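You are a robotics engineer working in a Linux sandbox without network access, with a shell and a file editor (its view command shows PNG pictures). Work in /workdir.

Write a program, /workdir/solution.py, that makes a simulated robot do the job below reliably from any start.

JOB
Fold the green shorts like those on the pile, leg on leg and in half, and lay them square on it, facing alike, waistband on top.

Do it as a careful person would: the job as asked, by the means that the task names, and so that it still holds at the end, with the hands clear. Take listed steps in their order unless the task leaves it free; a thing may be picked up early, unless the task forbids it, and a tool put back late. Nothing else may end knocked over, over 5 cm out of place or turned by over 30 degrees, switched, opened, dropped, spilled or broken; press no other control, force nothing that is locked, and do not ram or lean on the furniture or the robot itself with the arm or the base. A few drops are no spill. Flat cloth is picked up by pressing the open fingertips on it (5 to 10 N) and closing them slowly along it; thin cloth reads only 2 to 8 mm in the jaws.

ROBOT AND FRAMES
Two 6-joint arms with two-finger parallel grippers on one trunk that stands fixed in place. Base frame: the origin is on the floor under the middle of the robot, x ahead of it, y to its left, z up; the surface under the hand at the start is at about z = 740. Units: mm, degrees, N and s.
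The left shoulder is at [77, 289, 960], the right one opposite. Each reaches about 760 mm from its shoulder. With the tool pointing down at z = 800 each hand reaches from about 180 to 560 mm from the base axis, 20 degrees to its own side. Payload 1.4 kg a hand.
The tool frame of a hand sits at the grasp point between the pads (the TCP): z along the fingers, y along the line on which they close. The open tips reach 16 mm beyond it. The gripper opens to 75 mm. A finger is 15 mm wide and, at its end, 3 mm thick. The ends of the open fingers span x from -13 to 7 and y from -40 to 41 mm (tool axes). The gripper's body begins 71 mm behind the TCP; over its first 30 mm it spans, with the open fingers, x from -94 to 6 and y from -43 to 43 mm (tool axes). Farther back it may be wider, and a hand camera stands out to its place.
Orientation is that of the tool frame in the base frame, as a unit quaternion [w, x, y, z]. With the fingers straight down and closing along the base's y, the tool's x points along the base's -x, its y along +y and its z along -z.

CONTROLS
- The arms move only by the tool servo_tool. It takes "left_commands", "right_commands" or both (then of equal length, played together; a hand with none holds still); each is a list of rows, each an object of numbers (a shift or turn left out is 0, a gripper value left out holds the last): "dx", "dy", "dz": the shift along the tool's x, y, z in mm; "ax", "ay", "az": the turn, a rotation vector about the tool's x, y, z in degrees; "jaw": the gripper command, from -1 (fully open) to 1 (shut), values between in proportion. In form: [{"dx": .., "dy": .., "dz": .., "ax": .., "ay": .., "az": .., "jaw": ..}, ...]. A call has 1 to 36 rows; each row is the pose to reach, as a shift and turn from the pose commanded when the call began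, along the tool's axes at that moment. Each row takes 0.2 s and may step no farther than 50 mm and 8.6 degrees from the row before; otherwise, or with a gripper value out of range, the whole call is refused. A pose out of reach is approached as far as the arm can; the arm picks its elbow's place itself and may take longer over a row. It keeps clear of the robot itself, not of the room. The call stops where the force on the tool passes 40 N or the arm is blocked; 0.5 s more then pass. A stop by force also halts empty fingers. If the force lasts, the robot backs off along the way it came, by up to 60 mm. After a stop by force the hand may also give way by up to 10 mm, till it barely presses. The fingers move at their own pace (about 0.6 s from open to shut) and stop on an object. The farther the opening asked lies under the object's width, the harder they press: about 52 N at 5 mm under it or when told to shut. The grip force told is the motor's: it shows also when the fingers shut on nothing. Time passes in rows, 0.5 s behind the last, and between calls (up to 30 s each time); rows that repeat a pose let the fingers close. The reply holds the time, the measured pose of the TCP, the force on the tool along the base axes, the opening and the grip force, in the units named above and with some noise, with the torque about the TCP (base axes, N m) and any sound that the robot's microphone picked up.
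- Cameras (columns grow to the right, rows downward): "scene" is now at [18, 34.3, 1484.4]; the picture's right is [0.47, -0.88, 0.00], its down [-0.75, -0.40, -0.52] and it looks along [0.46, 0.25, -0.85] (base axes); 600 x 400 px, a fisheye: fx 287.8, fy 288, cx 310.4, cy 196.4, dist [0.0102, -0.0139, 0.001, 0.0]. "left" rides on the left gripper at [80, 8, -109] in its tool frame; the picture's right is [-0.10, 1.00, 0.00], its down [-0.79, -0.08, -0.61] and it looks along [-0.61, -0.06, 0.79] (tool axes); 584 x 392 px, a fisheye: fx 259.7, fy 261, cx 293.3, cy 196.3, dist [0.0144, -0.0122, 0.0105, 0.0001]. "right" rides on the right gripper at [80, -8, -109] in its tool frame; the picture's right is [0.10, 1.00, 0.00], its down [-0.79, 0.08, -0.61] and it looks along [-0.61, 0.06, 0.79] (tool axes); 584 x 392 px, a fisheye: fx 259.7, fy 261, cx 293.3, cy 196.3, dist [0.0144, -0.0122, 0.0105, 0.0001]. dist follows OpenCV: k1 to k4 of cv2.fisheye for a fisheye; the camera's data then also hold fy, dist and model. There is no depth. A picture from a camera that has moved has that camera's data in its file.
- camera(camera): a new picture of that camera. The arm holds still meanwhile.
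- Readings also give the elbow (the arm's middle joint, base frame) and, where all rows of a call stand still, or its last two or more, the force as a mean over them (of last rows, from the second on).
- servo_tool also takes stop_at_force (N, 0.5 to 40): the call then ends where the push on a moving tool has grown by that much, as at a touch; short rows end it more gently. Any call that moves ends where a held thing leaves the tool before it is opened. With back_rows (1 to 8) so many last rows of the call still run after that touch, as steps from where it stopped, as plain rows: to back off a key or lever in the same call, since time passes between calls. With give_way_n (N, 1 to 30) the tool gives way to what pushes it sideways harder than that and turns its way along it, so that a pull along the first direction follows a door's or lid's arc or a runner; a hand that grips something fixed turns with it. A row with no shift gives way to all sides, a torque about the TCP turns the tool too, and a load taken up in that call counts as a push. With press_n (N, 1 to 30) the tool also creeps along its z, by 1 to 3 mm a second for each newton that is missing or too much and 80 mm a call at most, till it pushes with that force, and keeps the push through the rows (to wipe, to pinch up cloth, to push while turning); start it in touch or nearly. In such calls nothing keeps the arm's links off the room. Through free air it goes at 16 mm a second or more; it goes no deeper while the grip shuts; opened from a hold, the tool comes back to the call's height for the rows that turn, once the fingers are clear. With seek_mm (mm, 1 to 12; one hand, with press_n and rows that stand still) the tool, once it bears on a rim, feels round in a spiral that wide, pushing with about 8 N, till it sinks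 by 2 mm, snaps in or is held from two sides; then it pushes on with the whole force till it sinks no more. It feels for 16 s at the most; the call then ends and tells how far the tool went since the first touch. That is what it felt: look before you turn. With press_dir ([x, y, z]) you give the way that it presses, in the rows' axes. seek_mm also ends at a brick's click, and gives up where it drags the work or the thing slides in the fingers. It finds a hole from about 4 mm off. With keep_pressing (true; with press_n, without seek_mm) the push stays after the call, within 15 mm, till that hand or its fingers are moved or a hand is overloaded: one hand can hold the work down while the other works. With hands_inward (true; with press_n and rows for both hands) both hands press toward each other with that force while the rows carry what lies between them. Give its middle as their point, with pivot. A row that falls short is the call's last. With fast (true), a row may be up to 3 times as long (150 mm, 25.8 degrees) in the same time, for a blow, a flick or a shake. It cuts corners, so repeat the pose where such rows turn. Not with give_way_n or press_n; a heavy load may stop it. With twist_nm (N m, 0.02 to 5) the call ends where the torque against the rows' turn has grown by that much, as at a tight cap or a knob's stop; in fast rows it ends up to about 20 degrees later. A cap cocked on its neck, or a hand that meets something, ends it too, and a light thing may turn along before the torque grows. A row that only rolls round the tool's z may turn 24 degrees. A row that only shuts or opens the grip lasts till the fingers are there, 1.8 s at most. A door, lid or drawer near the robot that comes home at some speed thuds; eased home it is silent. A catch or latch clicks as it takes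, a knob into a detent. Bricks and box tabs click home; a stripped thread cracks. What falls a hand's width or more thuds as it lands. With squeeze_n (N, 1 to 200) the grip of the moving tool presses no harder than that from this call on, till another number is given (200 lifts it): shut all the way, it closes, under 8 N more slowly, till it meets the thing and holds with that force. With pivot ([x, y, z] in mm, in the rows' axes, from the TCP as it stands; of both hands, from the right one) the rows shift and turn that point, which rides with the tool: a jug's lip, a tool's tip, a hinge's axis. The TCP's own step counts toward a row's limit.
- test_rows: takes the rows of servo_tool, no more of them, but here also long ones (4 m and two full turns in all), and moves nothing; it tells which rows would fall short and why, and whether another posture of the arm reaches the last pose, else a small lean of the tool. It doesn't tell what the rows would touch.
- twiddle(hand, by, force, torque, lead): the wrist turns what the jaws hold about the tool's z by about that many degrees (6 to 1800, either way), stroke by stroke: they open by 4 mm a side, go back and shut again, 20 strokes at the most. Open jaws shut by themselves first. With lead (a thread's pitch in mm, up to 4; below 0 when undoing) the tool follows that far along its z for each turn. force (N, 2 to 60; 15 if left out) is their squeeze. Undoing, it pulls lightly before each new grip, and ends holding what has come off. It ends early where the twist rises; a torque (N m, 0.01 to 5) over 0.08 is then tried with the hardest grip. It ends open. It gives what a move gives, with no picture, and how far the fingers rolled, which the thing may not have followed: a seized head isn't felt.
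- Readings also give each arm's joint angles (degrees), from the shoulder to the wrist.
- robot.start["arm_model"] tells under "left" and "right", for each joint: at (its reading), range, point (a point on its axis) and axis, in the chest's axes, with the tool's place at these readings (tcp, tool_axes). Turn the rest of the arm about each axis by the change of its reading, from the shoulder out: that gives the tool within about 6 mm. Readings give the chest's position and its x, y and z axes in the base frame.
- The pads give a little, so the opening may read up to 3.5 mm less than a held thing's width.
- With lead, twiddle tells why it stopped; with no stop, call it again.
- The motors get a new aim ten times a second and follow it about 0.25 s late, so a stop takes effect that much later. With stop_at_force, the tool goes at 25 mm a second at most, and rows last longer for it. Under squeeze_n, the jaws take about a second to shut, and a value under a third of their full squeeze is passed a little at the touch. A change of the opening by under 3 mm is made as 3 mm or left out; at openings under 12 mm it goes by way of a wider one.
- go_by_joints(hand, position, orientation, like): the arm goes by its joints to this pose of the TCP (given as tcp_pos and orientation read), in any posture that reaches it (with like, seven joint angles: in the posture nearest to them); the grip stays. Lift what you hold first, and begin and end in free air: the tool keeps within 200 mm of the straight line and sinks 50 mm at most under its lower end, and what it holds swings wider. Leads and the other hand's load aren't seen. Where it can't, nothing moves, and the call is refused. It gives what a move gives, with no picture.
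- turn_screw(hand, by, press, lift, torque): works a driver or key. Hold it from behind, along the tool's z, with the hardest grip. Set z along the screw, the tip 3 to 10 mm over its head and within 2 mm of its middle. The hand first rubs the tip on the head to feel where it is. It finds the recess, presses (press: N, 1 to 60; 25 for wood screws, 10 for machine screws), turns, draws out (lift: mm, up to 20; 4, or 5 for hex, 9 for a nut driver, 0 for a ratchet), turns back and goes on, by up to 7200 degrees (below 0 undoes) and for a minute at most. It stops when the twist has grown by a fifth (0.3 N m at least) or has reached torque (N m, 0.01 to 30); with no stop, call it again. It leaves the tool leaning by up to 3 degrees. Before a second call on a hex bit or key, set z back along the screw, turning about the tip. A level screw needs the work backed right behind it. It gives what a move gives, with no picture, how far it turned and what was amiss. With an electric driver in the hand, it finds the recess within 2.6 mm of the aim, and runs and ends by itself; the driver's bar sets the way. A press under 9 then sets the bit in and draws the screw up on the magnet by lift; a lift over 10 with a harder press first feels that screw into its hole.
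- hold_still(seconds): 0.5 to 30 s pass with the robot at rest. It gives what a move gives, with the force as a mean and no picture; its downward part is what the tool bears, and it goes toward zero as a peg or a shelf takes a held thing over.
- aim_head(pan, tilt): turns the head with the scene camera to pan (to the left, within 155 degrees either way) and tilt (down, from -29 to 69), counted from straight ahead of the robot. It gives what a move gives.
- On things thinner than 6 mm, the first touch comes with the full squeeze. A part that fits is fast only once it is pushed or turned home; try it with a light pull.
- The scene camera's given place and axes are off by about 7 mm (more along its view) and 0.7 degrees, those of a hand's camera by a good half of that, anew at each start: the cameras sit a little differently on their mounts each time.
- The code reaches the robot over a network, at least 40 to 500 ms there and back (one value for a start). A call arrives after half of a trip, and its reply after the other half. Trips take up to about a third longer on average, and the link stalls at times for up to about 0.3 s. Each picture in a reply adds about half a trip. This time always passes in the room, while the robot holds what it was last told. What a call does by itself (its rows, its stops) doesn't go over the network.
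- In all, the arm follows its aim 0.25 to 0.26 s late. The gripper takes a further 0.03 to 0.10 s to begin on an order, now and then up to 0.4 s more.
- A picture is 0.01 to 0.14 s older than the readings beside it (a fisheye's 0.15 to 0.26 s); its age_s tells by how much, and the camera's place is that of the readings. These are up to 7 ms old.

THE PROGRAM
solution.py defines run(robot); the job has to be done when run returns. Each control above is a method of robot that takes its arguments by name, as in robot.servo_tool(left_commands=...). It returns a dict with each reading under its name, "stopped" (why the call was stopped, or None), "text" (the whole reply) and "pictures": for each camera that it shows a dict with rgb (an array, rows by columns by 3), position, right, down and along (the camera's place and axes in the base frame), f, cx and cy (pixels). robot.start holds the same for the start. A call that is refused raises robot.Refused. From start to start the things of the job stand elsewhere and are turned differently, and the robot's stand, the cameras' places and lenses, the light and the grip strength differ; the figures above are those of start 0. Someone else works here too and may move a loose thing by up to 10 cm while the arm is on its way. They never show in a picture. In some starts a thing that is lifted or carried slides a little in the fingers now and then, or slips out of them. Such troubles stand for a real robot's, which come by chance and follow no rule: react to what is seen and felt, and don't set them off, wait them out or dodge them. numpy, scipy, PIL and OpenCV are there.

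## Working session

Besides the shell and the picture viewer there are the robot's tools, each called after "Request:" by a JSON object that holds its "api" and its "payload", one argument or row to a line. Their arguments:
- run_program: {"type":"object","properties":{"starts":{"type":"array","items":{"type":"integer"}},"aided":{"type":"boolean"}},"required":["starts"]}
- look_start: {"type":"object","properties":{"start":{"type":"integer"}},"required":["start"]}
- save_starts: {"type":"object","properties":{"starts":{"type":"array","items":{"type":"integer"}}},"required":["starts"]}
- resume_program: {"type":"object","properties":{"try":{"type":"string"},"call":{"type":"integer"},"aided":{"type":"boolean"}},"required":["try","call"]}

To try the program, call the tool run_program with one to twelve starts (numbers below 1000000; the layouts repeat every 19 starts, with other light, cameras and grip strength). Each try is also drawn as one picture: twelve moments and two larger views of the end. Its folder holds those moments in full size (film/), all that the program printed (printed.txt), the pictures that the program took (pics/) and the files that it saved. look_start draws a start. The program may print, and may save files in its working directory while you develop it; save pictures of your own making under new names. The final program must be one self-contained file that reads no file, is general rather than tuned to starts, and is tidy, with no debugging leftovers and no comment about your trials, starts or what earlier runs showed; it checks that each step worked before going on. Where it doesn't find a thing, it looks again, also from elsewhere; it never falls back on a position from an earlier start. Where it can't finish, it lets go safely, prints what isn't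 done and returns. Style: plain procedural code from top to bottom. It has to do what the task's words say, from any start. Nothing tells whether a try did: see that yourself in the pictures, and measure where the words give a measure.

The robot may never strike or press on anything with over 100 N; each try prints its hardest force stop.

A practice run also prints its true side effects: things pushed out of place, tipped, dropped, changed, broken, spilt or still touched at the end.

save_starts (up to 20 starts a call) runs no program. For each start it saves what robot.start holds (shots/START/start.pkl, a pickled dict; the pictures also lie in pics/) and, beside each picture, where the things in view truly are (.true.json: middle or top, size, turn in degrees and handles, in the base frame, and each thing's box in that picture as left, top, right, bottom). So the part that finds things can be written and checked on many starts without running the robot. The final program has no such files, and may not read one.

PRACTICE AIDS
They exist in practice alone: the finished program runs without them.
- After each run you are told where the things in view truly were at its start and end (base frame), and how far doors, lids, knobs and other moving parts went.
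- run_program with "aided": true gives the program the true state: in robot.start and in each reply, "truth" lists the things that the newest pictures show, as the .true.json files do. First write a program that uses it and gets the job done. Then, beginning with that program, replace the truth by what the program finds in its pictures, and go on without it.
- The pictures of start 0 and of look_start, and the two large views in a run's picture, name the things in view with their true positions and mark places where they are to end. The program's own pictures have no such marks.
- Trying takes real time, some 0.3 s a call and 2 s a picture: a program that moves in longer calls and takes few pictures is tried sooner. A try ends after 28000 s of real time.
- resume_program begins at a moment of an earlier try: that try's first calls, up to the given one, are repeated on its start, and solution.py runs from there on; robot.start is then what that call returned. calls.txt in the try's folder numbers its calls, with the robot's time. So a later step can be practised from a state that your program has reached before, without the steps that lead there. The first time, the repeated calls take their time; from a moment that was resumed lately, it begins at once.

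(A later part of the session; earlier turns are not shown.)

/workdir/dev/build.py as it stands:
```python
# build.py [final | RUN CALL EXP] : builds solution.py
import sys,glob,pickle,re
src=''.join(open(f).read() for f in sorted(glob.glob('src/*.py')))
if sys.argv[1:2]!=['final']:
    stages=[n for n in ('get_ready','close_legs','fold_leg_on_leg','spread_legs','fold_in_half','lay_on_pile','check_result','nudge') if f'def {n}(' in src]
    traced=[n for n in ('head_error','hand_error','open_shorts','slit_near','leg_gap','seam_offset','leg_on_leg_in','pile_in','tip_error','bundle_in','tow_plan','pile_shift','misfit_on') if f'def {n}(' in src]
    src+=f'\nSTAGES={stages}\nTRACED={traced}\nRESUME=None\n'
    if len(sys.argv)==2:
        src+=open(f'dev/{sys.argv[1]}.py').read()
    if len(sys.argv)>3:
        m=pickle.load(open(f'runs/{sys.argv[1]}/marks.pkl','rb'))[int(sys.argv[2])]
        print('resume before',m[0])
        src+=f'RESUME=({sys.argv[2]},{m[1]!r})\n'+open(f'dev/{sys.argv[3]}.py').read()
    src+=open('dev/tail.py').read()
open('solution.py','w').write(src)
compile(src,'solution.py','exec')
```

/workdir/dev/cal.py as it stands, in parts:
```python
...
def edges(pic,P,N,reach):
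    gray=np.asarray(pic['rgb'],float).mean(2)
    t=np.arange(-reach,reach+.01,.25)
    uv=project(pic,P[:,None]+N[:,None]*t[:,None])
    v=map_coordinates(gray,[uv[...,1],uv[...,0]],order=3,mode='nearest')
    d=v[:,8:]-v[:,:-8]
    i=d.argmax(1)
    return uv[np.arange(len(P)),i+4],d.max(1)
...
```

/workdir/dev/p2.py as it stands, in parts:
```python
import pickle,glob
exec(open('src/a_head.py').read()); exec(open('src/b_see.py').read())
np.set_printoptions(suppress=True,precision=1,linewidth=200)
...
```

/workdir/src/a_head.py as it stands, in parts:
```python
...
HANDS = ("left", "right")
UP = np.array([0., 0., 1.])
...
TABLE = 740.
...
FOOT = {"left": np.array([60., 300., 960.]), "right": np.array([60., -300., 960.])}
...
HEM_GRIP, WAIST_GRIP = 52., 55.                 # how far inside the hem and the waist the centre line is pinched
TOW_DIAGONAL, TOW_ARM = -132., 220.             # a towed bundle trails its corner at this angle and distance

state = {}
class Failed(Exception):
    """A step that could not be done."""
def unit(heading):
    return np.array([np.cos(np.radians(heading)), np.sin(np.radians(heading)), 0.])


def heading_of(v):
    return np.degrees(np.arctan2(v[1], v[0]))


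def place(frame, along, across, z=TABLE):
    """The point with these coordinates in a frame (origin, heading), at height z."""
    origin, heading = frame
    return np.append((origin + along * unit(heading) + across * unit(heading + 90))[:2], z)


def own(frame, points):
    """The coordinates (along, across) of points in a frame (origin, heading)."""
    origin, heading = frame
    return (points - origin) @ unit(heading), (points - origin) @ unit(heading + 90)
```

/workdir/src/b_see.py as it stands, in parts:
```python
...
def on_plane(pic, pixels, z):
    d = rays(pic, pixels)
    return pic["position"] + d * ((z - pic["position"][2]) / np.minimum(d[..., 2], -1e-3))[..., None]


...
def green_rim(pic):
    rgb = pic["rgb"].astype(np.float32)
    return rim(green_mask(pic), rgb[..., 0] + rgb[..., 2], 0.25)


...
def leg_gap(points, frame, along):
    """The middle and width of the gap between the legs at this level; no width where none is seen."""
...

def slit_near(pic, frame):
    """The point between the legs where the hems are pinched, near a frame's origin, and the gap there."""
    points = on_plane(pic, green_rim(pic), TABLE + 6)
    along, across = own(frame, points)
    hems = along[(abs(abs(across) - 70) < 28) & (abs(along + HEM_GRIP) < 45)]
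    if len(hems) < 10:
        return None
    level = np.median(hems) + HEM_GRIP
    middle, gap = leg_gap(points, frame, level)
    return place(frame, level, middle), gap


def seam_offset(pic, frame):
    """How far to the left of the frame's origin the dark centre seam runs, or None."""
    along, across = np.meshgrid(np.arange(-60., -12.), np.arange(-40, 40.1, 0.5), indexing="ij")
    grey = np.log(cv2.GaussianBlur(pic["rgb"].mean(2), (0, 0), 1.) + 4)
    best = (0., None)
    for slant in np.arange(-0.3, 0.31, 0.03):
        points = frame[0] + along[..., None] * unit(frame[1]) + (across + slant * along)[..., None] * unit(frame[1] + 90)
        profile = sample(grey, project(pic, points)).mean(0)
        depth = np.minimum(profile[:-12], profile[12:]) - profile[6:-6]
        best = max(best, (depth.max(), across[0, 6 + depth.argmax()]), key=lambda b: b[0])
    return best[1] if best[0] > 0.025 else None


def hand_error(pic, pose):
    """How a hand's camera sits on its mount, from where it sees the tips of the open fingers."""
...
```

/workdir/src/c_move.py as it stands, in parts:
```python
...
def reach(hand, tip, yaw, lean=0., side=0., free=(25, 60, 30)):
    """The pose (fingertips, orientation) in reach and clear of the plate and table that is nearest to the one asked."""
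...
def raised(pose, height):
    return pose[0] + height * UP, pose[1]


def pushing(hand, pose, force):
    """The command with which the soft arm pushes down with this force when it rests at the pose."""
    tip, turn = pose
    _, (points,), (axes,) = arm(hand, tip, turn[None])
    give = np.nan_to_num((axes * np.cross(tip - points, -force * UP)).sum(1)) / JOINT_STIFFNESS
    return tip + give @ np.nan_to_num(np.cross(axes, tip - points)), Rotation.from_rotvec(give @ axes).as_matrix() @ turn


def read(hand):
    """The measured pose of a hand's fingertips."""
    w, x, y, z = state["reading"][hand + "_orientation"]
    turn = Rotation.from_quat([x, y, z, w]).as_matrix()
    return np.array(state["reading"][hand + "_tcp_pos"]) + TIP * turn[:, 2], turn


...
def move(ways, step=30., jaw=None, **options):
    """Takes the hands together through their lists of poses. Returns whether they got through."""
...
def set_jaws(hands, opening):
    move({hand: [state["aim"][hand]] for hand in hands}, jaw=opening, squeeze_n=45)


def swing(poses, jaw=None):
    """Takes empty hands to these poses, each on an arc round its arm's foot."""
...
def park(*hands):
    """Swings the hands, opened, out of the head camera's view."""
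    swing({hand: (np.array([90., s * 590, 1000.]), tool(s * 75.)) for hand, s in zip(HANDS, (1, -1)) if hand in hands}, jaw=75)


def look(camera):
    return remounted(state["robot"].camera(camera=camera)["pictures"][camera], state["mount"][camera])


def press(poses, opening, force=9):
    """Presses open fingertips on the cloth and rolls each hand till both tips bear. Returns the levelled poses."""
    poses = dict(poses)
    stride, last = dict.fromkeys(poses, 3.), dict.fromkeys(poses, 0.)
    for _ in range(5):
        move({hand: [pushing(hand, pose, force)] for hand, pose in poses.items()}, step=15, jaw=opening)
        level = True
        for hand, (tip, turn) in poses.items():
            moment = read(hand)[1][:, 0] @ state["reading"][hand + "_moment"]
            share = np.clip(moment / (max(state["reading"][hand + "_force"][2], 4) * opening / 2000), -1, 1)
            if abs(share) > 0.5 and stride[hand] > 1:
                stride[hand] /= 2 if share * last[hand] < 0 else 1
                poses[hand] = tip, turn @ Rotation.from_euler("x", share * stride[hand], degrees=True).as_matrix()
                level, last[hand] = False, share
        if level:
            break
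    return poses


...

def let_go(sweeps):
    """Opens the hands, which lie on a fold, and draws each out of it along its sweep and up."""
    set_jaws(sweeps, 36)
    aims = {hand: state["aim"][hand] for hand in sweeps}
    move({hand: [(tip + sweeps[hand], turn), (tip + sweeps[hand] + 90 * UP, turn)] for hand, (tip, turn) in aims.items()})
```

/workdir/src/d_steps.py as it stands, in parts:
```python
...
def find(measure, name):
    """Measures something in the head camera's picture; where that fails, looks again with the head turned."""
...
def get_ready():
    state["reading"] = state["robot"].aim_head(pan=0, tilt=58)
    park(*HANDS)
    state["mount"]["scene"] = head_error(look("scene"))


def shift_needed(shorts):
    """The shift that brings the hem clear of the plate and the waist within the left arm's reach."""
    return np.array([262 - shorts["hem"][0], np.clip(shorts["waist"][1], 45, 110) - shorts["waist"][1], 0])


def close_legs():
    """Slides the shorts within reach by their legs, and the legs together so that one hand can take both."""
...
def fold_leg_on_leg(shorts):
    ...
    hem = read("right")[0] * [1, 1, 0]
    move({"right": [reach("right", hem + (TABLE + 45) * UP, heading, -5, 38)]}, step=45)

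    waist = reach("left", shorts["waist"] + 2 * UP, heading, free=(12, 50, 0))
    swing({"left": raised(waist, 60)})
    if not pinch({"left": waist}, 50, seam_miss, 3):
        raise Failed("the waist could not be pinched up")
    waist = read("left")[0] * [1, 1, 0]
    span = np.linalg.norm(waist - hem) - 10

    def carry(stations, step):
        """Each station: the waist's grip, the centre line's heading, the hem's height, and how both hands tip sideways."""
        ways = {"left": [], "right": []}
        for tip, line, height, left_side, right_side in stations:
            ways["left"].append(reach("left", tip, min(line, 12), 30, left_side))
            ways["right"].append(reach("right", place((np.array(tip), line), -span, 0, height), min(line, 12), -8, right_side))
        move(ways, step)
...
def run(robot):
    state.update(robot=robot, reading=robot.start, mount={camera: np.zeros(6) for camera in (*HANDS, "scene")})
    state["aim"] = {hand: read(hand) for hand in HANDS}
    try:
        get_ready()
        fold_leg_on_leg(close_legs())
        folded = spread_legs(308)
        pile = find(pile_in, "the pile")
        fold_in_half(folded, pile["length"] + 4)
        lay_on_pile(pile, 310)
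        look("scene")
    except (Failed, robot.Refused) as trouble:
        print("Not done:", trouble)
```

View /workdir/dev/a.png

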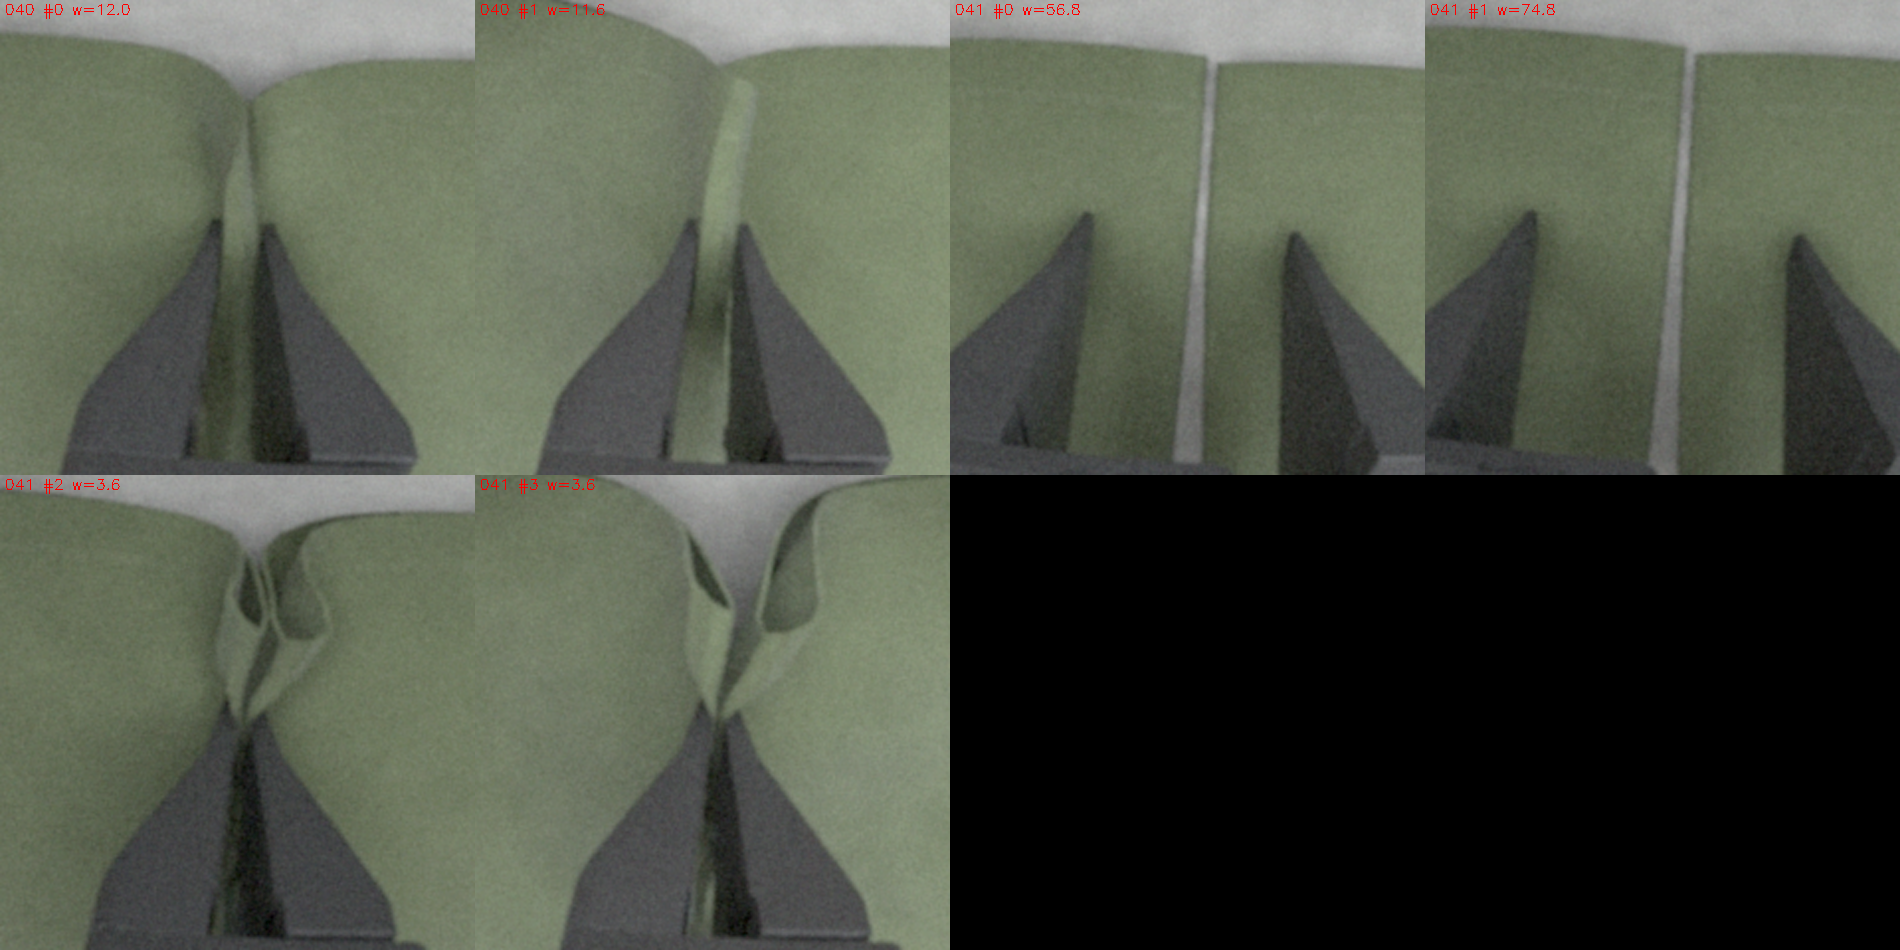

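```bash
cd /workdir && python3 - <<'EOF'
p='src/b_see.py'; s=open(p).read()
a=s.index('def slit_near'); b=s.index('def seam_offset')
s=s[:a]+'''def slit_near(pic, frame):
    """From a frame's origin to the point between the legs where the hems are pinched: along, across, and the gap there."""
    points = on_plane(pic, green_rim(pic), frame[0][2])
    along, across = own(frame, points)
    hems = along[(abs(abs(across) - 70) < 28) & (abs(along + HEM_GRIP) < 45)]
    if len(hems) < 10:
        return None
    return np.median(hems) + HEM_GRIP, *leg_gap(points, frame, -8)


'''+s[b:]
open(p,'w').write(s)

p='src/c_move.py'; s=open(p).read()
a=s.index('def press('); b=s.index('def let_go')
s=s[:a]+'''def calibrate(hand):
    """Finds how the camera of an open hand sits, unless that is known."""
    if not state["mount"][hand].any():
        error = hand_error(look(hand), read(hand))
        state["mount"][hand] = np.zeros(6) if error is None else error


def press(poses, opening, force=9):
    """Presses open fingertips on the cloth and rolls each hand till both tips bear. Returns the levelled poses."""
    poses = dict(poses)
    move({hand: [(tip + 30 * UP + 12 * unit(heading_of(tip - FOOT[hand]) + 90), turn), (tip + 25 * UP, turn)]
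          for hand, (tip, turn) in poses.items()}, step=45, jaw=opening)
    stride, last = dict.fromkeys(poses, 3.), dict.fromkeys(poses, 0.)
    for _ in range(5):
        move({hand: [pushing(hand, pose, force)] for hand, pose in poses.items()}, step=15)
        level = True
        for hand, (tip, turn) in poses.items():
            moment = read(hand)[1][:, 0] @ state["reading"][hand + "_moment"]
            share = np.clip(moment / (max(state["reading"][hand + "_force"][2], 4) * opening / 2000), -1, 1)
            if abs(share) > 0.5 and stride[hand] > 1:
                stride[hand] /= 2 if share * last[hand] < 0 else 1
                poses[hand] = tip, turn @ Rotation.from_euler("x", share * stride[hand], degrees=True).as_matrix()
                level, last[hand] = False, share
        if level:
            break
    return poses


def lift_off(poses):
    move({hand: [pose, raised(pose, 35)] for hand, pose in poses.items()}, step=45)


def shut(poses):
    """Shuts pressed fingertips and takes the pressure off the table."""
    set_jaws(poses, 0)
    move({hand: [pose] for hand, pose in poses.items()})


def pinch(poses, opening, miss_of, within):
    """Pinches up the cloth at the poses; miss_of(hand) tells by how much pressed fingertips miss their spot."""
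    for attempt in range(4):
        poses = press(poses, opening)
        misses = {hand: miss_of(hand) for hand in poses}
        if attempt == 3 or max(map(np.linalg.norm, misses.values())) < within:
            break
        lift_off(poses)
        poses = {hand: (tip + misses[hand], turn) for hand, (tip, turn) in poses.items()}
    shut(poses)
    return all(map(holds, poses))


'''+s[b:]
open(p,'w').write(s)

p='src/d_steps.py'; s=open(p).read()
a=s.index('def shift_needed'); b=s.index('    span = np.linalg.norm(waist - hem) - 10')
s=s[:a]+'''def bring_within_reach():
    """Draws the open shorts sideways by a hip till the left arm will reach their waist. Returns them as they lie then."""
    for _ in range(4):
        shorts = find(open_shorts, "the open shorts")
        heading = shorts["frame"][1]
        y = place((shorts["waist"], heading), min(HEM_X - shorts["hem"][0], 0), 0)[1]
        if 25 < y < 190 and shorts["hem"][1] < 190:
            return shorts
        side = 1 if y <= 25 else -1
        tip = place(shorts["frame"], -0.52 * shorts["length"], side * 0.36 * shorts["width"], TABLE + 2)
        shift = np.clip(side * (85 - y), 45, 170) * unit(heading + side * 90)
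        hand = "left" if side > 0 else "right"
        start, end = (reach(hand, point, 0, free=(40, 45, 0)) for point in (tip, tip + shift))
        swing({hand: raised(start, 60)}, jaw=0)
        move({hand: [raised(start, 20), pushing(hand, start, 5), pushing(hand, end, 5)]}, step=20)
        lift_off({hand: (read(hand)[0], end[1])})
        park(hand)
    raise Failed("the shorts could not be brought within reach")


def take_hems(shorts):
    """Draws the legs together with the right hand's fingertips and pinches up both at their inner edges."""
    heading = shorts["frame"][1]
    pose = reach("right", shorts["hem"] + 2 * UP, heading, free=(12, 50, 0))
    swing({"right": raised(pose, 70)})
    calibrate("right")
    slit = slit_near(look("right"), (shorts["hem"] + 6 * UP, heading))
    if slit is None or np.hypot(*slit[:2]) > 32 or abs(slit[2] - shorts["gap"]) > 15:
        return False
    for _ in range(9):
        pose = press({"right": pose}, 75)["right"]
        slit = slit_near(look("right"), (read("right")[0], heading))
        if slit is None:
            break
        along, across, gap = slit
        if gap < 8 and abs(across) < 3 and abs(along) < 12:
            shut({"right": pose})
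            if state["reading"]["right_width"] > 3:
                return True
            set_jaws(["right"], 30)
        elif gap >= 8 and abs(across) + gap / 2 < 34 and abs(along) < 20:
            set_jaws(["right"], 75 - min(gap - 3, 56))
        lift_off({"right": pose})
        pose = place((pose[0], heading), along if abs(along) > 6 else 0, across, pose[0][2]), pose[1]
    lift_off({"right": pose})
    return False


def check_grips(hands, what):
    if not all(map(holds, hands)):
        raise Failed(f"the shorts slipped from the fingers {what}")


def fold_leg_on_leg():
    """Lifts the shorts by their centre line, at the hem and the waist, and lays them down to the left."""
    for _ in range(3):
        shorts = bring_within_reach()
        if take_hems(shorts):
            break
        park("right")
    else:
        raise Failed("the hems could not be pinched up")
    heading = shorts["frame"][1]
    start = read("right")[0] * [1, 1, 0]
    hem = place((start, heading), min(HEM_X - start[0], 0), 0, 0)
    move({"right": [reach("right", point + (TABLE + 45) * UP, heading, -5, side) for point, side in ((start, 10), (hem, 38))]}, step=25)
    hem = read("right")[0] * [1, 1, 0]

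    def seam_miss(hand):
        return (seam_offset(look(hand), (read(hand)[0], heading)) or 0.) * unit(heading + 90)

    waist = reach("left", shorts["waist"] + (hem - start) @ unit(heading) * unit(heading) + 2 * UP, heading, free=(12, 50, 0))
    swing({"left": raised(waist, 70)})
    calibrate("left")
    if not pinch({"left": waist}, 50, seam_miss, 3):
        raise Failed("the waist could not be pinched up")
    waist = read("left")[0] * [1, 1, 0]
'''+s[b:]
s=s.replace("fold_leg_on_leg(close_legs())","fold_leg_on_leg()")
open(p,'w').write(s)
p='src/a_head.py'; s=open(p).read()
s=s.replace("TOW_DIAGONAL, TOW_ARM =","HEM_X = 255.                                    # the nearest place for the hand that holds the hems\nTOW_DIAGONAL, TOW_ARM =")
open(p,'w').write(s)
p='dev/build.py'; s=open(p).read()
s=s.replace("'close_legs',","'take_hems',").replace("'leg_gap',","")
open(p,'w').write(s)
EOF
cat > dev/x2.py <<'EOF'
def run(robot):
    state.update(robot=robot, reading=robot.start, mount={camera: np.zeros(6) for camera in (*HANDS, "scene")})
    state["aim"] = {hand: read(hand) for hand in HANDS}
    try:
        get_ready()
        fold_leg_on_leg()
        find(leg_on_leg_in,"x")
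    except (Failed, robot.Refused) as trouble:
        print("Not done:", trouble)
EOF
python3 dev/build.py x2
```

```text
(no output)
```

Request:
{"api": "run_program", "payload": {
  "starts": [0,1,8,13,2,5],
  "aided": true
}}

```text
start 0: the program ran to its end; ended at 105 s after 59 calls; force stops 0; side effects: none; picture: runs/042_start0/film.png
truly, at the start (base frame, mm): green shorts middle [463.0, 15.0, 743.0], its own corners (two of the hem, then the upper outer ends) [[242.0, 344.0, 746.0], [209.0, -289.0, 746.0], [694.0, -196.0, 747.0], [714.0, 197.0, 751.0]], the middle of its top edge [705.0, 2.0, 742.0], 100% lying open; folded beige shorts middle [399.0, -588.0, 764.0], turned -78.0 degrees; folded blue shorts middle [394.0, -583.0, 748.0], turned -81.0 degrees
truly, at the end (base frame, mm): green shorts middle [449.0, 167.0, 746.0], its own corners (two of the hem, then the upper outer ends) [[221.0, 0.0, 741.0], [230.0, -31.0, 748.0], [697.0, 127.0, 753.0], [675.0, 143.0, 742.0]], the middle of its top edge [668.0, 321.0, 750.0], 52% lying open; folded beige shorts middle [399.0, -588.0, 764.0], turned -78.0 degrees; folded blue shorts middle [394.0, -583.0, 748.0], turned -81.0 degrees
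  2 -1] M=0.03 w=74.9 g=0  
  42 look#9 left
        TRUTH green shorts {'centre': [435, 79, 745], 'top_z': 788, 'own_corners': [[192, 341, 744], [163, -147, 744], [656, -131, 745], [677, 255, 751]], 'neck': [687, 64, 742]}
      hand_error [-1.8, -0.3, 3.8, 0.0, -0.1, 0.1]
  43 servo t=71.2 [12s] L [635  73 779] [-3 33 -1] F=[0 1 1] M=-0.01 w=49.9 g=0  
  44 servo t=73.4 [20s] L [627  75 749] [-4 31  0] F=[-3  2 13] M=0.29 w=49.9 g=0  
  45 servo t=74.4 [9s] L [628  75 749] [-4 31 -1] F=[ 0  0 15] M=0.32 w=49.9 g=0  
  46 servo t=75.4 [8s] L [628  76 748] [-3 31 -3] F=[ 1  0 15] M=-0.11 w=49.9 g=0  
  47 look#10 left
        TRUTH green shorts {'centre': [435, 79, 744], 'top_z': 789, 'own_corners': [[192, 341, 744], [163, -147, 744], [656, -131, 745], [676, 256, 751]], 'neck': [687, 63, 742]}
      seam_offset -17.0
  48 servo t=77.2 [13s] L [625  77 757] [-4 31 -3] F=[-3  1  0] M=-0.03 w=49.9 g=0  
  49 servo t=78.5 [10s] L [637  55 777] [-3 34 -5] F=[1 0 0] M=-0.02 w=49.9 g=0  
  50 servo t=80.8 [16s] L [626  60 748] [-4 31 -4] F=[-2  0 14] M=-0.15 w=49.9 g=0  
  51 look#11 left
        TRUTH green shorts {'centre': [435, 79, 744], 'top_z': 789, 'own_corners': [[191, 341, 744], [163, -147, 744], [656, -131, 745], [676, 257, 751]], 'neck': [687, 64, 742]}
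      seam_offset 0.5
  52 servo t=83.4 [19s] L [628  61 748] [-4 31 -4] F=[-2  0 14] M=-0.09 w=4.4 g=52  
  53 servo t=84.8 [12s] L [630  59 753] [-4 32 -4] F=[ 3 -2  6] M=-0.05 w=4.4 g=52  
  54 servo t=88.1 [27s] L [612  19 963] [ 6 48 -2] F=[-2  0 -3] M=0.13 w=4.2 g=52 | R [ 272  -58 1024] [11 -3 24] F=[-1  0 -4] M=-0.02 w=3.4 g=52  
  55 servo t=93.8 [37s] L [612 300 767] [ 10  29 -30] F=[-3 -2  1] M=-0.10 w=3.9 g=53 | R [263 238 769] [ 7 -5 24] F=[-3 -4  1] M=0.07 w=3.4 g=52  
  56 servo t=95.0 [8s] L [614 300 768] [ 10  29 -30] F=[-2  0  0] M=-0.01 w=35.9 g=0 | R [264 240 770] [ 7 -5 25] F=[-1 -4  0] M=0.06 w=36.4 g=0  
  57 servo t=97.2 [10s] L [607 339 835] [  9  29 -10] F=[-3  0 -1] M=-0.02 w=35.9 g=0 | R [256 261 838] [ 9  3 27] F=[ 0 -2 -1] M=-0.04 w=36.4 g=0  
  58 servo t=104.5 [7s] L [  93  594 1000] [75  0 -1] F=[0 1 1] M=0.02 w=74.9 g=0 | R [  92 -593  995] [-75   0   0] F=[ 0 -4  2] M=-0.00 w=74.9 g=0  
  59 look#12 scene
        TRUTH green shorts {'centre': [449, 167, 746], 'top_z': 768, 'own_corners': [[221, 0, 741], [230, -31, 748], [697, 127, 753], [675, 143, 742]], 'neck': [668, 321, 750]}
      leg_on_leg_in {'frame': [[666.8, 322.4, 0.0], 6.5], 'length': 479.2, 'width': 300.1}

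start 1: the program ran to its end; ended at 88 s after 54 calls; force stops 0; side effects: none; picture: runs/042_start1/film.png
truly, at the start (base frame, mm): green shorts middle [528.0, -65.0, 743.0], its own corners (two of the hem, then the upper outer ends) [[272.0, 237.0, 746.0], [309.0, -396.0, 747.0], [781.0, -249.0, 747.0], [757.0, 143.0, 751.0]], the middle of its top edge [770.0, -51.0, 742.0], 100% lying open; folded beige shorts middle [385.0, -619.0, 764.0], turned -82.0 degrees; folded blue shorts middle [379.0, -616.0, 748.0], turned -84.0 degrees
truly, at the end (base frame, mm): green shorts middle [451.0, 179.0, 745.0], its own corners (two of the hem, then the upper outer ends) [[238.0, 10.0, 741.0], [207.0, -11.0, 742.0], [682.0, 102.0, 748.0], [700.0, 182.0, 746.0]], the middle of its top edge [678.0, 291.0, 755.0], 55% lying open; folded beige shorts middle [385.0, -619.0, 764.0], turned -82.0 degrees; folded blue shorts middle [379.0, -616.0, 748.0], turned -84.0 degrees
 2  0 -1] M=0.11 w=3.7 g=39  
  37 servo t=56.6 [36s] L [631  65 821] [ 2 33 -1] F=[ 2 -1  1] M=0.05 w=74.6 g=0  
  38 look#8 left
        TRUTH green shorts {'centre': [436, 56, 745], 'top_z': 796, 'own_corners': [[172, 288, 744], [182, -197, 743], [671, -131, 745], [664, 255, 750]], 'neck': [689, 62, 742]}
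      hand_error [6.4, -0.6, -3.4, 0.0, 0.2, 0.1]
  39 servo t=57.8 [8s] L [632  65 778] [ 2 33  0] F=[ 2 -1  1] M=-0.01 w=49.6 g=0  
  40 servo t=59.9 [14s] L [622  68 743] [ 1 30  1] F=[ 0  0 12] M=0.20 w=49.4 g=0  
  41 servo t=60.7 [7s] L [623  70 742] [ 1 30  0] F=[ 0  0 14] M=0.04 w=49.5 g=0  
  42 look#9 left
        TRUTH green shorts {'centre': [437, 55, 745], 'top_z': 796, 'own_corners': [[172, 288, 744], [182, -197, 743], [671, -131, 745], [664, 255, 749]], 'neck': [689, 61, 742]}
      seam_offset 19.5
  43 servo t=62.1 [12s] L [619  69 755] [ 1 30  0] F=[ 3 -1 -2] M=-0.00 w=49.6 g=0  
  44 servo t=63.2 [11s] L [626  86 760] [ 1 32 -1] F=[ 2 -1  0] M=-0.04 w=49.6 g=0  
  45 servo t=65.2 [21s] L [618  91 742] [ 1 29  0] F=[-6  2 12] M=-0.02 w=49.6 g=0  
  46 look#10 left
        TRUTH green shorts {'centre': [437, 55, 745], 'top_z': 796, 'own_corners': [[172, 288, 744], [182, -197, 743], [671, -131, 745], [664, 255, 749]], 'neck': [689, 62, 742]}
      seam_offset 1.0
  47 servo t=67.7 [24s] L [622  85 743] [ 1 30 -1] F=[-6  1 12] M=-0.01 w=4.1 g=50  
  48 servo t=68.9 [11s] L [625  84 745] [ 1 31 -2] F=[-5  2  5] M=0.00 w=4.1 g=50  
  49 servo t=71.9 [27s] L [615  20 963] [ 6 49 -2] F=[-2  1 -2] M=0.12 w=4.0 g=50 | R [ 275  -54 1024] [12 -4 24] F=[ 0 -1 -5] M=-0.09 w=3.7 g=40  
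  50 servo t=77.5 [43s] L [611 299 766] [ 10  29 -30] F=[-4 -2  1] M=-0.09 w=4.0 g=51 | R [267 242 770] [10 -3 25] F=[-3 -5  1] M=-0.00 w=3.7 g=40  
  51 servo t=78.7 [10s] L [614 300 768] [ 10  29 -30] F=[-2  0  0] M=-0.01 w=36.0 g=0 | R [268 243 771] [10 -2 25] F=[-1 -1  0] M=0.00 w=35.8 g=0  
  52 servo t=80.9 [13s] L [609 338 835] [  9  29 -10] F=[-2  0  0] M=0.03 w=36.0 g=0 | R [260 263 836] [ 9  8 24] F=[ 3  6 -1] M=0.01 w=35.8 g=0  
  53 servo t=87.9 [8s] L [ 92 593 995] [75  0  0] F=[1 2 1] M=0.03 w=75.0 g=0 | R [  94 -594  997] [-75   0   0] F=[ 1 -3  1] M=-0.02 w=74.7 g=0  
  54 look#11 scene
        TRUTH green shorts {'centre': [451, 179, 745], 'top_z': 761, 'own_corners': [[238, 10, 741], [207, -11, 742], [682, 102, 748], [700, 182, 746]], 'neck': [678, 291, 755]}
      leg_on_leg_in {'frame': [[669.6, 326.7, 0.0], 5.0], 'length': 483.3, 'width': 302.0}

start 8: the program ran to its end; ended at 91 s after 50 calls; force stops 0; side effects: none; picture: runs/042_start8/film.png
truly, at the start (base frame, mm): green shorts middle [532.0, 133.0, 743.0], its own corners (two of the hem, then the upper outer ends) [[308.0, 460.0, 746.0], [281.0, -173.0, 746.0], [765.0, -75.0, 747.0], [781.0, 317.0, 751.0]], the middle of its top edge [774.0, 123.0, 742.0], 100% lying open
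truly, at the end (base frame, mm): green shorts middle [445.0, 171.0, 746.0], its own corners (two of the hem, then the upper outer ends) [[226.0, 35.0, 741.0], [222.0, -13.0, 749.0], [690.0, 134.0, 767.0], [680.0, 139.0, 748.0]], the middle of its top edge [662.0, 316.0, 756.0], 50% lying open; folded beige shorts middle [448.0, -529.0, 764.0], turned -81.0 degrees; folded blue shorts middle [442.0, -526.0, 748.0], turned -83.0 degrees
[666, -71, 745], [687, 321, 750]], 'neck': [697, 125, 742]}
      hand_error None
  31 servo t=52.0 [10s] L [651 129 780] [-3 31 -1] F=[1 0 0] M=0.03 w=50.0 g=0  
  32 servo t=54.1 [15s] L [636 132 748] [-3 28  0] F=[-1  1 12] M=0.23 w=50.0 g=0  
  33 servo t=55.2 [8s] L [637 132 747] [-3 27 -1] F=[ 1  1 15] M=0.12 w=50.0 g=0  
  34 look#8 left
        TRUTH green shorts {'centre': [445, 139, 744], 'top_z': 792, 'own_corners': [[199, 401, 743], [172, -93, 743], [666, -71, 745], [686, 320, 750]], 'neck': [696, 125, 742]}
      seam_offset -11.0
  35 servo t=57.1 [14s] L [636 134 757] [-3 28 -2] F=[-2  0 -1] M=-0.04 w=50.0 g=0  
  36 servo t=58.3 [13s] L [645 122 771] [-3 30 -2] F=[1 0 0] M=-0.03 w=50.0 g=0  
  37 servo t=60.5 [22s] L [636 123 747] [-4 28 -2] F=[-7  2 14] M=0.03 w=50.0 g=0  
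  38 look#9 left
      seam_offset -5.0
  39 servo t=62.4 [13s] L [638 123 763] [-3 29 -2] F=[-4  2  0] M=-0.01 w=50.0 g=0  
  40 servo t=63.6 [9s] L [641 116 767] [-3 30 -2] F=[ 2  0 -1] M=0.01 w=50.0 g=0  
  41 servo t=65.9 [17s] L [635 116 748] [-4 28 -2] F=[ 1  0 15] M=0.12 w=50.0 g=0  
  42 look#10 left
        TRUTH green shorts {'centre': [445, 139, 744], 'top_z': 792, 'own_corners': [[199, 401, 743], [172, -93, 743], [666, -71, 745], [686, 321, 750]], 'neck': [696, 125, 742]}
      seam_offset 1.5
  43 servo t=68.6 [21s] L [637 114 748] [-4 28 -2] F=[-2  0 13] M=0.00 w=4.0 g=53  
  44 servo t=70.1 [12s] L [637 115 752] [-4 29 -2] F=[-6  2  6] M=-0.01 w=4.0 g=52  
  45 servo t=73.7 [31s] L [614  19 970] [ 6 49 -3] F=[-4  2 -2] M=0.07 w=4.0 g=53 | R [ 272  -59 1028] [11 -3 25] F=[-1 -1 -3] M=-0.01 w=6.4 g=43  
  46 servo t=79.5 [64s] L [613 298 767] [ 10  29 -30] F=[-3 -2  1] M=-0.07 w=4.0 g=53 | R [258 242 775] [ 5 -9 26] F=[ 0 -1  1] M=0.03 w=6.4 g=42  
  47 servo t=80.7 [10s] L [614 300 767] [ 10  29 -30] F=[-2  0  0] M=0.03 w=36.0 g=0 | R [258 243 774] [  5 -10  26] F=[0 0 1] M=0.04 w=36.4 g=0  
  48 servo t=83.0 [10s] L [610 335 834] [  8  29 -10] F=[ 0  0 -2] M=0.05 w=36.0 g=0 | R [250 263 840] [ 9  6 25] F=[3 5 0] M=0.01 w=36.4 g=0  
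  49 servo t=90.2 [7s] L [ 95 594 996] [75  0  0] F=[0 1 1] M=0.04 w=74.8 g=0 | R [  93 -592  997] [-75   0   0] F=[0 0 0] M=-0.00 w=75.2 g=0  
  50 look#11 scene
        TRUTH green shorts {'centre': [445, 171, 746], 'top_z': 771, 'own_corners': [[226, 35, 741], [222, -13, 749], [690, 134, 767], [680, 139, 748]], 'neck': [662, 316, 756]}
      leg_on_leg_in {'frame': [[668.5, 318.0, 0.0], 6.0], 'length': 482.2, 'width': 287.4}

start 13: the program ran to its end; ended at 83 s after 54 calls; force stops 0; side effects: none; picture: runs/042_start13/film.png
truly, at the start (base frame, mm): green shorts middle [456.0, 137.0, 743.0], its own corners (two of the hem, then the upper outer ends) [[204.0, 443.0, 746.0], [233.0, -190.0, 746.0], [706.0, -50.0, 747.0], [688.0, 342.0, 751.0]], the middle of its top edge [698.0, 148.0, 742.0], 100% lying open
truly, at the end (base frame, mm): green shorts middle [447.0, 172.0, 747.0], its own corners (two of the hem, then the upper outer ends) [[215.0, 10.0, 741.0], [231.0, -24.0, 743.0], [696.0, 139.0, 753.0], [675.0, 149.0, 741.0]], the middle of its top edge [660.0, 325.0, 749.0], 51% lying open; folded beige shorts middle [364.0, -491.0, 764.0], turned -112.0 degrees; folded blue shorts middle [370.0, -477.0, 748.0], turned -115.0 degrees
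625 151 744] [ 1 24  0] F=[ 1 -1 14] M=-0.03 w=50.0 g=0  
  37 look#8 left
        TRUTH green shorts {'centre': [435, 130, 745], 'top_z': 797, 'own_corners': [[161, 357, 747], [192, -126, 744], [680, -51, 745], [651, 337, 753]], 'neck': [687, 148, 742]}
      seam_offset -17.0
  38 servo t=50.7 [10s] L [627 149 757] [ 1 25  0] F=[ 3  0 -2] M=-0.04 w=50.0 g=0  
  39 servo t=51.8 [9s] L [642 130 780] [ 2 29 -2] F=[-2  0  1] M=-0.01 w=50.0 g=0  
  40 servo t=53.8 [19s] L [626 134 744] [ 1 25  0] F=[-1  0 14] M=-0.18 w=50.0 g=0  
  41 servo t=54.6 [11s] L [626 134 744] [ 1 24  1] F=[-5  2 13] M=0.15 w=50.0 g=0  
  42 look#9 left
        TRUTH green shorts {'centre': [435, 130, 745], 'top_z': 797, 'own_corners': [[161, 356, 748], [192, -126, 744], [680, -51, 745], [651, 337, 753]], 'neck': [686, 148, 742]}
      seam_offset 5.5
  43 servo t=56.1 [13s] L [639 128 778] [ 2 28  0] F=[-4  2  1] M=0.01 w=50.0 g=0  
  44 servo t=57.1 [10s] L [634 135 758] [ 2 26  0] F=[ 6 -2 -1] M=0.02 w=50.0 g=0  
  45 servo t=59.2 [16s] L [629 137 744] [ 2 26  0] F=[-4  2 12] M=0.11 w=50.0 g=0  
  46 look#10 left
        TRUTH green shorts {'centre': [435, 130, 745], 'top_z': 797, 'own_corners': [[161, 356, 748], [192, -126, 745], [680, -52, 745], [651, 337, 754]], 'neck': [686, 147, 742]}
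      seam_offset 2.5
  47 servo t=62.2 [23s] L [630 136 744] [ 1 26  0] F=[ 2 -1 13] M=-0.00 w=4.0 g=60  
  48 servo t=63.5 [13s] L [631 136 747] [ 2 26  0] F=[-7  1  2] M=-0.01 w=4.0 g=60  
  49 servo t=66.6 [24s] L [612  23 962] [ 5 49 -1] F=[-2  1 -2] M=0.08 w=4.0 g=60 | R [ 271  -58 1026] [11 -4 24] F=[ 0  0 -3] M=-0.03 w=3.4 g=60  
  50 servo t=72.2 [39s] L [614 301 766] [ 10  29 -30] F=[-2 -2  0] M=-0.10 w=4.0 g=60 | R [264 238 770] [ 5 -8 25] F=[-3 -4  0] M=0.05 w=3.4 g=60  
  51 servo t=73.2 [9s] L [616 302 767] [ 10  29 -30] F=[-1  0  0] M=0.02 w=35.9 g=0 | R [265 240 771] [ 5 -7 25] F=[-2 -2  0] M=-0.01 w=36.5 g=0  
  52 servo t=75.2 [12s] L [609 339 836] [  9  29 -10] F=[4 0 0] M=0.08 w=35.9 g=0 | R [259 259 836] [ 6  6 24] F=[-1 -3  0] M=-0.05 w=36.5 g=0  
  53 servo t=82.3 [7s] L [ 92 595 998] [75  0 -1] F=[1 2 1] M=0.01 w=75.0 g=0 | R [  90 -594  995] [-75   0   1] F=[ 0 -2  1] M=0.00 w=75.0 g=0  
  54 look#11 scene
        TRUTH green shorts {'centre': [447, 172, 747], 'top_z': 772, 'own_corners': [[215, 10, 741], [231, -24, 743], [696, 139, 753], [675, 149, 741]], 'neck': [660, 325, 749]}
      leg_on_leg_in {'frame': [[653.9, 330.4, 0.0], 8.5], 'length': 481.2, 'width': 287.3}

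start 2: the program ran to its end; ended at 77 s after 45 calls; force stops 0; side effects: none; picture: runs/042_start2/film.png
truly, at the start (base frame, mm): green shorts middle [458.0, 16.0, 743.0], its own corners (two of the hem, then the upper outer ends) [[170.0, 288.0, 746.0], [277.0, -337.0, 746.0], [729.0, -139.0, 747.0], [663.0, 248.0, 751.0]], the middle of its top edge [697.0, 56.0, 742.0], 100% lying open
truly, at the end (base frame, mm): green shorts middle [437.0, 160.0, 747.0], its own corners (two of the hem, then the upper outer ends) [[195.0, 4.0, 741.0], [223.0, -30.0, 750.0], [683.0, 129.0, 744.0], [627.0, 179.0, 741.0]], the middle of its top edge [658.0, 301.0, 742.0], 51% lying open; folded beige shorts middle [407.0, -653.0, 764.0], turned -92.0 degrees; folded blue shorts middle [399.0, -652.0, 748.0], turned -95.0 degrees
mm and 0.0 degrees)
  32 servo t=49.9 [19s] L [631  28 747] [ 7 36  0] F=[ 0  3 11] M=0.07 w=49.9 g=0  
  33 look#9 left
        TRUTH green shorts {'centre': [433, 9, 746], 'top_z': 799, 'own_corners': [[137, 208, 746], [216, -265, 752], [694, -148, 745], [628, 234, 753]], 'neck': [682, 48, 742]}
      seam_offset -25.5
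  34 servo t=51.7 [14s] L [633  25 751] [ 7 37  0] F=[1 1 2] M=-0.07 w=50.0 g=0  TEXT left hand out of reach, approached as far as the arm can: row 3 (row 3: the arm is stretched; short by 12.0 mm and 0.0 degrees)
  35 servo t=52.7 [11s] L [633  25 751] [ 7 37  0] F=[0 1 2] M=-0.06 w=50.0 g=0  TEXT left hand out of reach, approached as far as the arm can: row 1 (row 1: the arm is stretched; short by 34.0 mm and 2.0 degrees)
  36 servo t=53.8 [12s] L [632  25 752] [ 8 37  0] F=[2 1 1] M=-0.03 w=50.0 g=0  TEXT left hand out of reach, approached as far as the arm can: row 1 (row 1: the arm is stretched; short by 7.0 mm and 1.0 degrees)
  37 look#10 left
        TRUTH green shorts {'centre': [433, 8, 746], 'top_z': 799, 'own_corners': [[137, 208, 746], [215, -264, 752], [694, -150, 745], [629, 231, 753]], 'neck': [682, 45, 742]}
      seam_offset 0.0
  38 servo t=56.4 [27s] L [631  21 753] [ 8 37 -1] F=[0 1 3] M=0.01 w=4.5 g=49  
  39 servo t=57.4 [10s] L [631  18 752] [ 8 37 -1] F=[0 2 3] M=0.03 w=4.4 g=49  TEXT left hand out of reach, approached as far as the arm can: row 1 (row 1: the arm is stretched; short by 9.0 mm and 0.0 degrees)
  40 servo t=60.3 [26s] L [616  20 957] [ 6 48 -3] F=[-1  0 -1] M=0.02 w=4.4 g=48 | R [ 273  -57 1026] [12 -4 25] F=[-1 -1 -4] M=-0.08 w=3.5 g=56  
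  41 servo t=66.0 [43s] L [608 292 756] [ 10  28 -31] F=[-6 -2  1] M=-0.01 w=4.4 g=49 | R [263 241 770] [ 8 -5 25] F=[-4 -5  0] M=0.02 w=3.5 g=56  
  42 servo t=67.1 [10s] L [610 293 757] [  9  28 -31] F=[-2 -2  0] M=-0.00 w=36.4 g=0 | R [263 241 771] [ 8 -5 25] F=[-1 -1  1] M=0.04 w=36.5 g=0  
  43 servo t=69.4 [14s] L [605 331 822] [  8  27 -11] F=[-1  0 -1] M=-0.02 w=36.4 g=0 | R [259 264 838] [ 9  8 25] F=[-1 -1 -1] M=-0.07 w=36.5 g=0  
  44 servo t=76.6 [8s] L [100 595 998] [74 -1  1] F=[0 1 0] M=-0.01 w=75.0 g=0 | R [  90 -591  997] [-75   0   1] F=[0 0 1] M=-0.03 w=75.0 g=0  
  45 look#11 scene
        TRUTH green shorts {'centre': [437, 160, 747], 'top_z': 772, 'own_corners': [[195, 4, 741], [223, -30, 750], [683, 129, 744], [627, 179, 741]], 'neck': [658, 301, 742]}
      leg_on_leg_in {'frame': [[652.8, 309.9, 0.0], 5.5], 'length': 481.8, 'width': 296.9}

start 5: the program ran to its end; ended at 69 s after 42 calls; force stops 0; side effects: none; picture: runs/042_start5/film.png
truly, at the start (base frame, mm): green shorts middle [432.0, 42.0, 743.0], its own corners (two of the hem, then the upper outer ends) [[168.0, 337.0, 746.0], [223.0, -295.0, 746.0], [690.0, -135.0, 747.0], [655.0, 257.0, 751.0]], the middle of its top edge [673.0, 63.0, 742.0], 100% lying open
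truly, at the end (base frame, mm): green shorts middle [437.0, 170.0, 745.0], its own corners (two of the hem, then the upper outer ends) [[208.0, -3.0, 742.0], [214.0, -22.0, 742.0], [681.0, 129.0, 760.0], [675.0, 148.0, 747.0]], the middle of its top edge [656.0, 322.0, 753.0], 51% lying open; folded beige shorts middle [426.0, -542.0, 764.0], turned -103.0 degrees; folded blue shorts middle [425.0, -532.0, 748.0], turned -106.0 degrees
  65 738] [ 3 30  0] F=[ 1  0 13] M=0.17 w=49.8 g=0  
  25 look#7 left
        TRUTH green shorts {'centre': [411, 39, 746], 'top_z': 799, 'own_corners': [[129, 254, 745], [170, -221, 744], [657, -138, 745], [622, 252, 750]], 'neck': [664, 61, 742]}
      seam_offset -4.0
  26 servo t=38.4 [8s] L [618  65 759] [ 3 31  0] F=[ 5 -2 -2] M=-0.05 w=50.0 g=0  
  27 servo t=39.4 [8s] L [621  61 762] [ 4 32 -1] F=[-4  2  0] M=0.03 w=50.0 g=0  
  28 servo t=41.3 [14s] L [612  63 738] [ 3 29  0] F=[-4  1 10] M=0.06 w=50.0 g=0  
  29 look#8 left
        TRUTH green shorts {'centre': [411, 39, 745], 'top_z': 799, 'own_corners': [[129, 253, 745], [170, -221, 744], [657, -138, 745], [622, 252, 750]], 'neck': [664, 61, 742]}
      seam_offset -3.5
  30 servo t=42.7 [9s] L [615  63 753] [ 3 30  0] F=[-3  2  0] M=0.01 w=50.0 g=0  
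  31 servo t=43.9 [8s] L [621  57 761] [ 4 32 -1] F=[-3  1  0] M=-0.01 w=50.0 g=0  
  32 servo t=45.9 [16s] L [613  58 738] [ 3 29  0] F=[-2  0 10] M=0.15 w=49.8 g=0  
  33 servo t=46.6 [9s] L [615  60 738] [ 3 30 -1] F=[-1 -1 14] M=0.06 w=49.8 g=0  
  34 look#9 left
        TRUTH green shorts {'centre': [412, 38, 746], 'top_z': 799, 'own_corners': [[130, 253, 744], [170, -220, 744], [657, -138, 745], [624, 250, 750]], 'neck': [665, 59, 742]}
      seam_offset -2.5
  35 servo t=48.8 [28s] L [617  58 739] [ 3 30 -1] F=[-3  1 14] M=-0.05 w=4.9 g=56  
  36 servo t=50.2 [18s] L [620  56 743] [ 3 32 -2] F=[ 2 -1  3] M=-0.07 w=4.6 g=55  
  37 servo t=52.9 [29s] L [616  21 962] [ 7 49 -3] F=[-1  0 -2] M=0.09 w=4.6 g=55 | R [ 264  -59 1026] [12 -4 25] F=[ 0  1 -4] M=-0.06 w=3.6 g=43  
  38 servo t=58.4 [45s] L [610 302 766] [ 10  28 -30] F=[-4 -1  0] M=-0.05 w=4.3 g=53 | R [255 235 767] [  5 -10  24] F=[-2 -3  1] M=0.10 w=3.6 g=43  
  39 servo t=59.4 [9s] L [612 302 767] [ 10  29 -30] F=[-2  0  0] M=0.02 w=36.4 g=0 | R [256 238 768] [  5 -10  25] F=[-2 -2  0] M=0.02 w=35.7 g=0  
  40 servo t=61.4 [11s] L [609 337 835] [  9  29 -10] F=[-1  0 -2] M=0.01 w=36.4 g=0 | R [251 263 838] [ 9  6 25] F=[ 1  1 -1] M=-0.01 w=35.7 g=0  
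  41 servo t=68.4 [8s] L [ 93 590 994] [75 -1 -1] F=[ 0  0 -1] M=0.04 w=75.0 g=0 | R [  91 -593  997] [-75   0   0] F=[ 0 -2  0] M=-0.01 w=74.8 g=0  
  42 look#10 scene
        TRUTH green shorts {'centre': [437, 170, 745], 'top_z': 766, 'own_corners': [[208, -3, 742], [214, -22, 742], [681, 129, 760], [675, 148, 747]], 'neck': [656, 322, 753]}
      leg_on_leg_in {'frame': [[654.5, 323.0, 0.0], 6.5], 'length': 478.0, 'width': 294.0}
```

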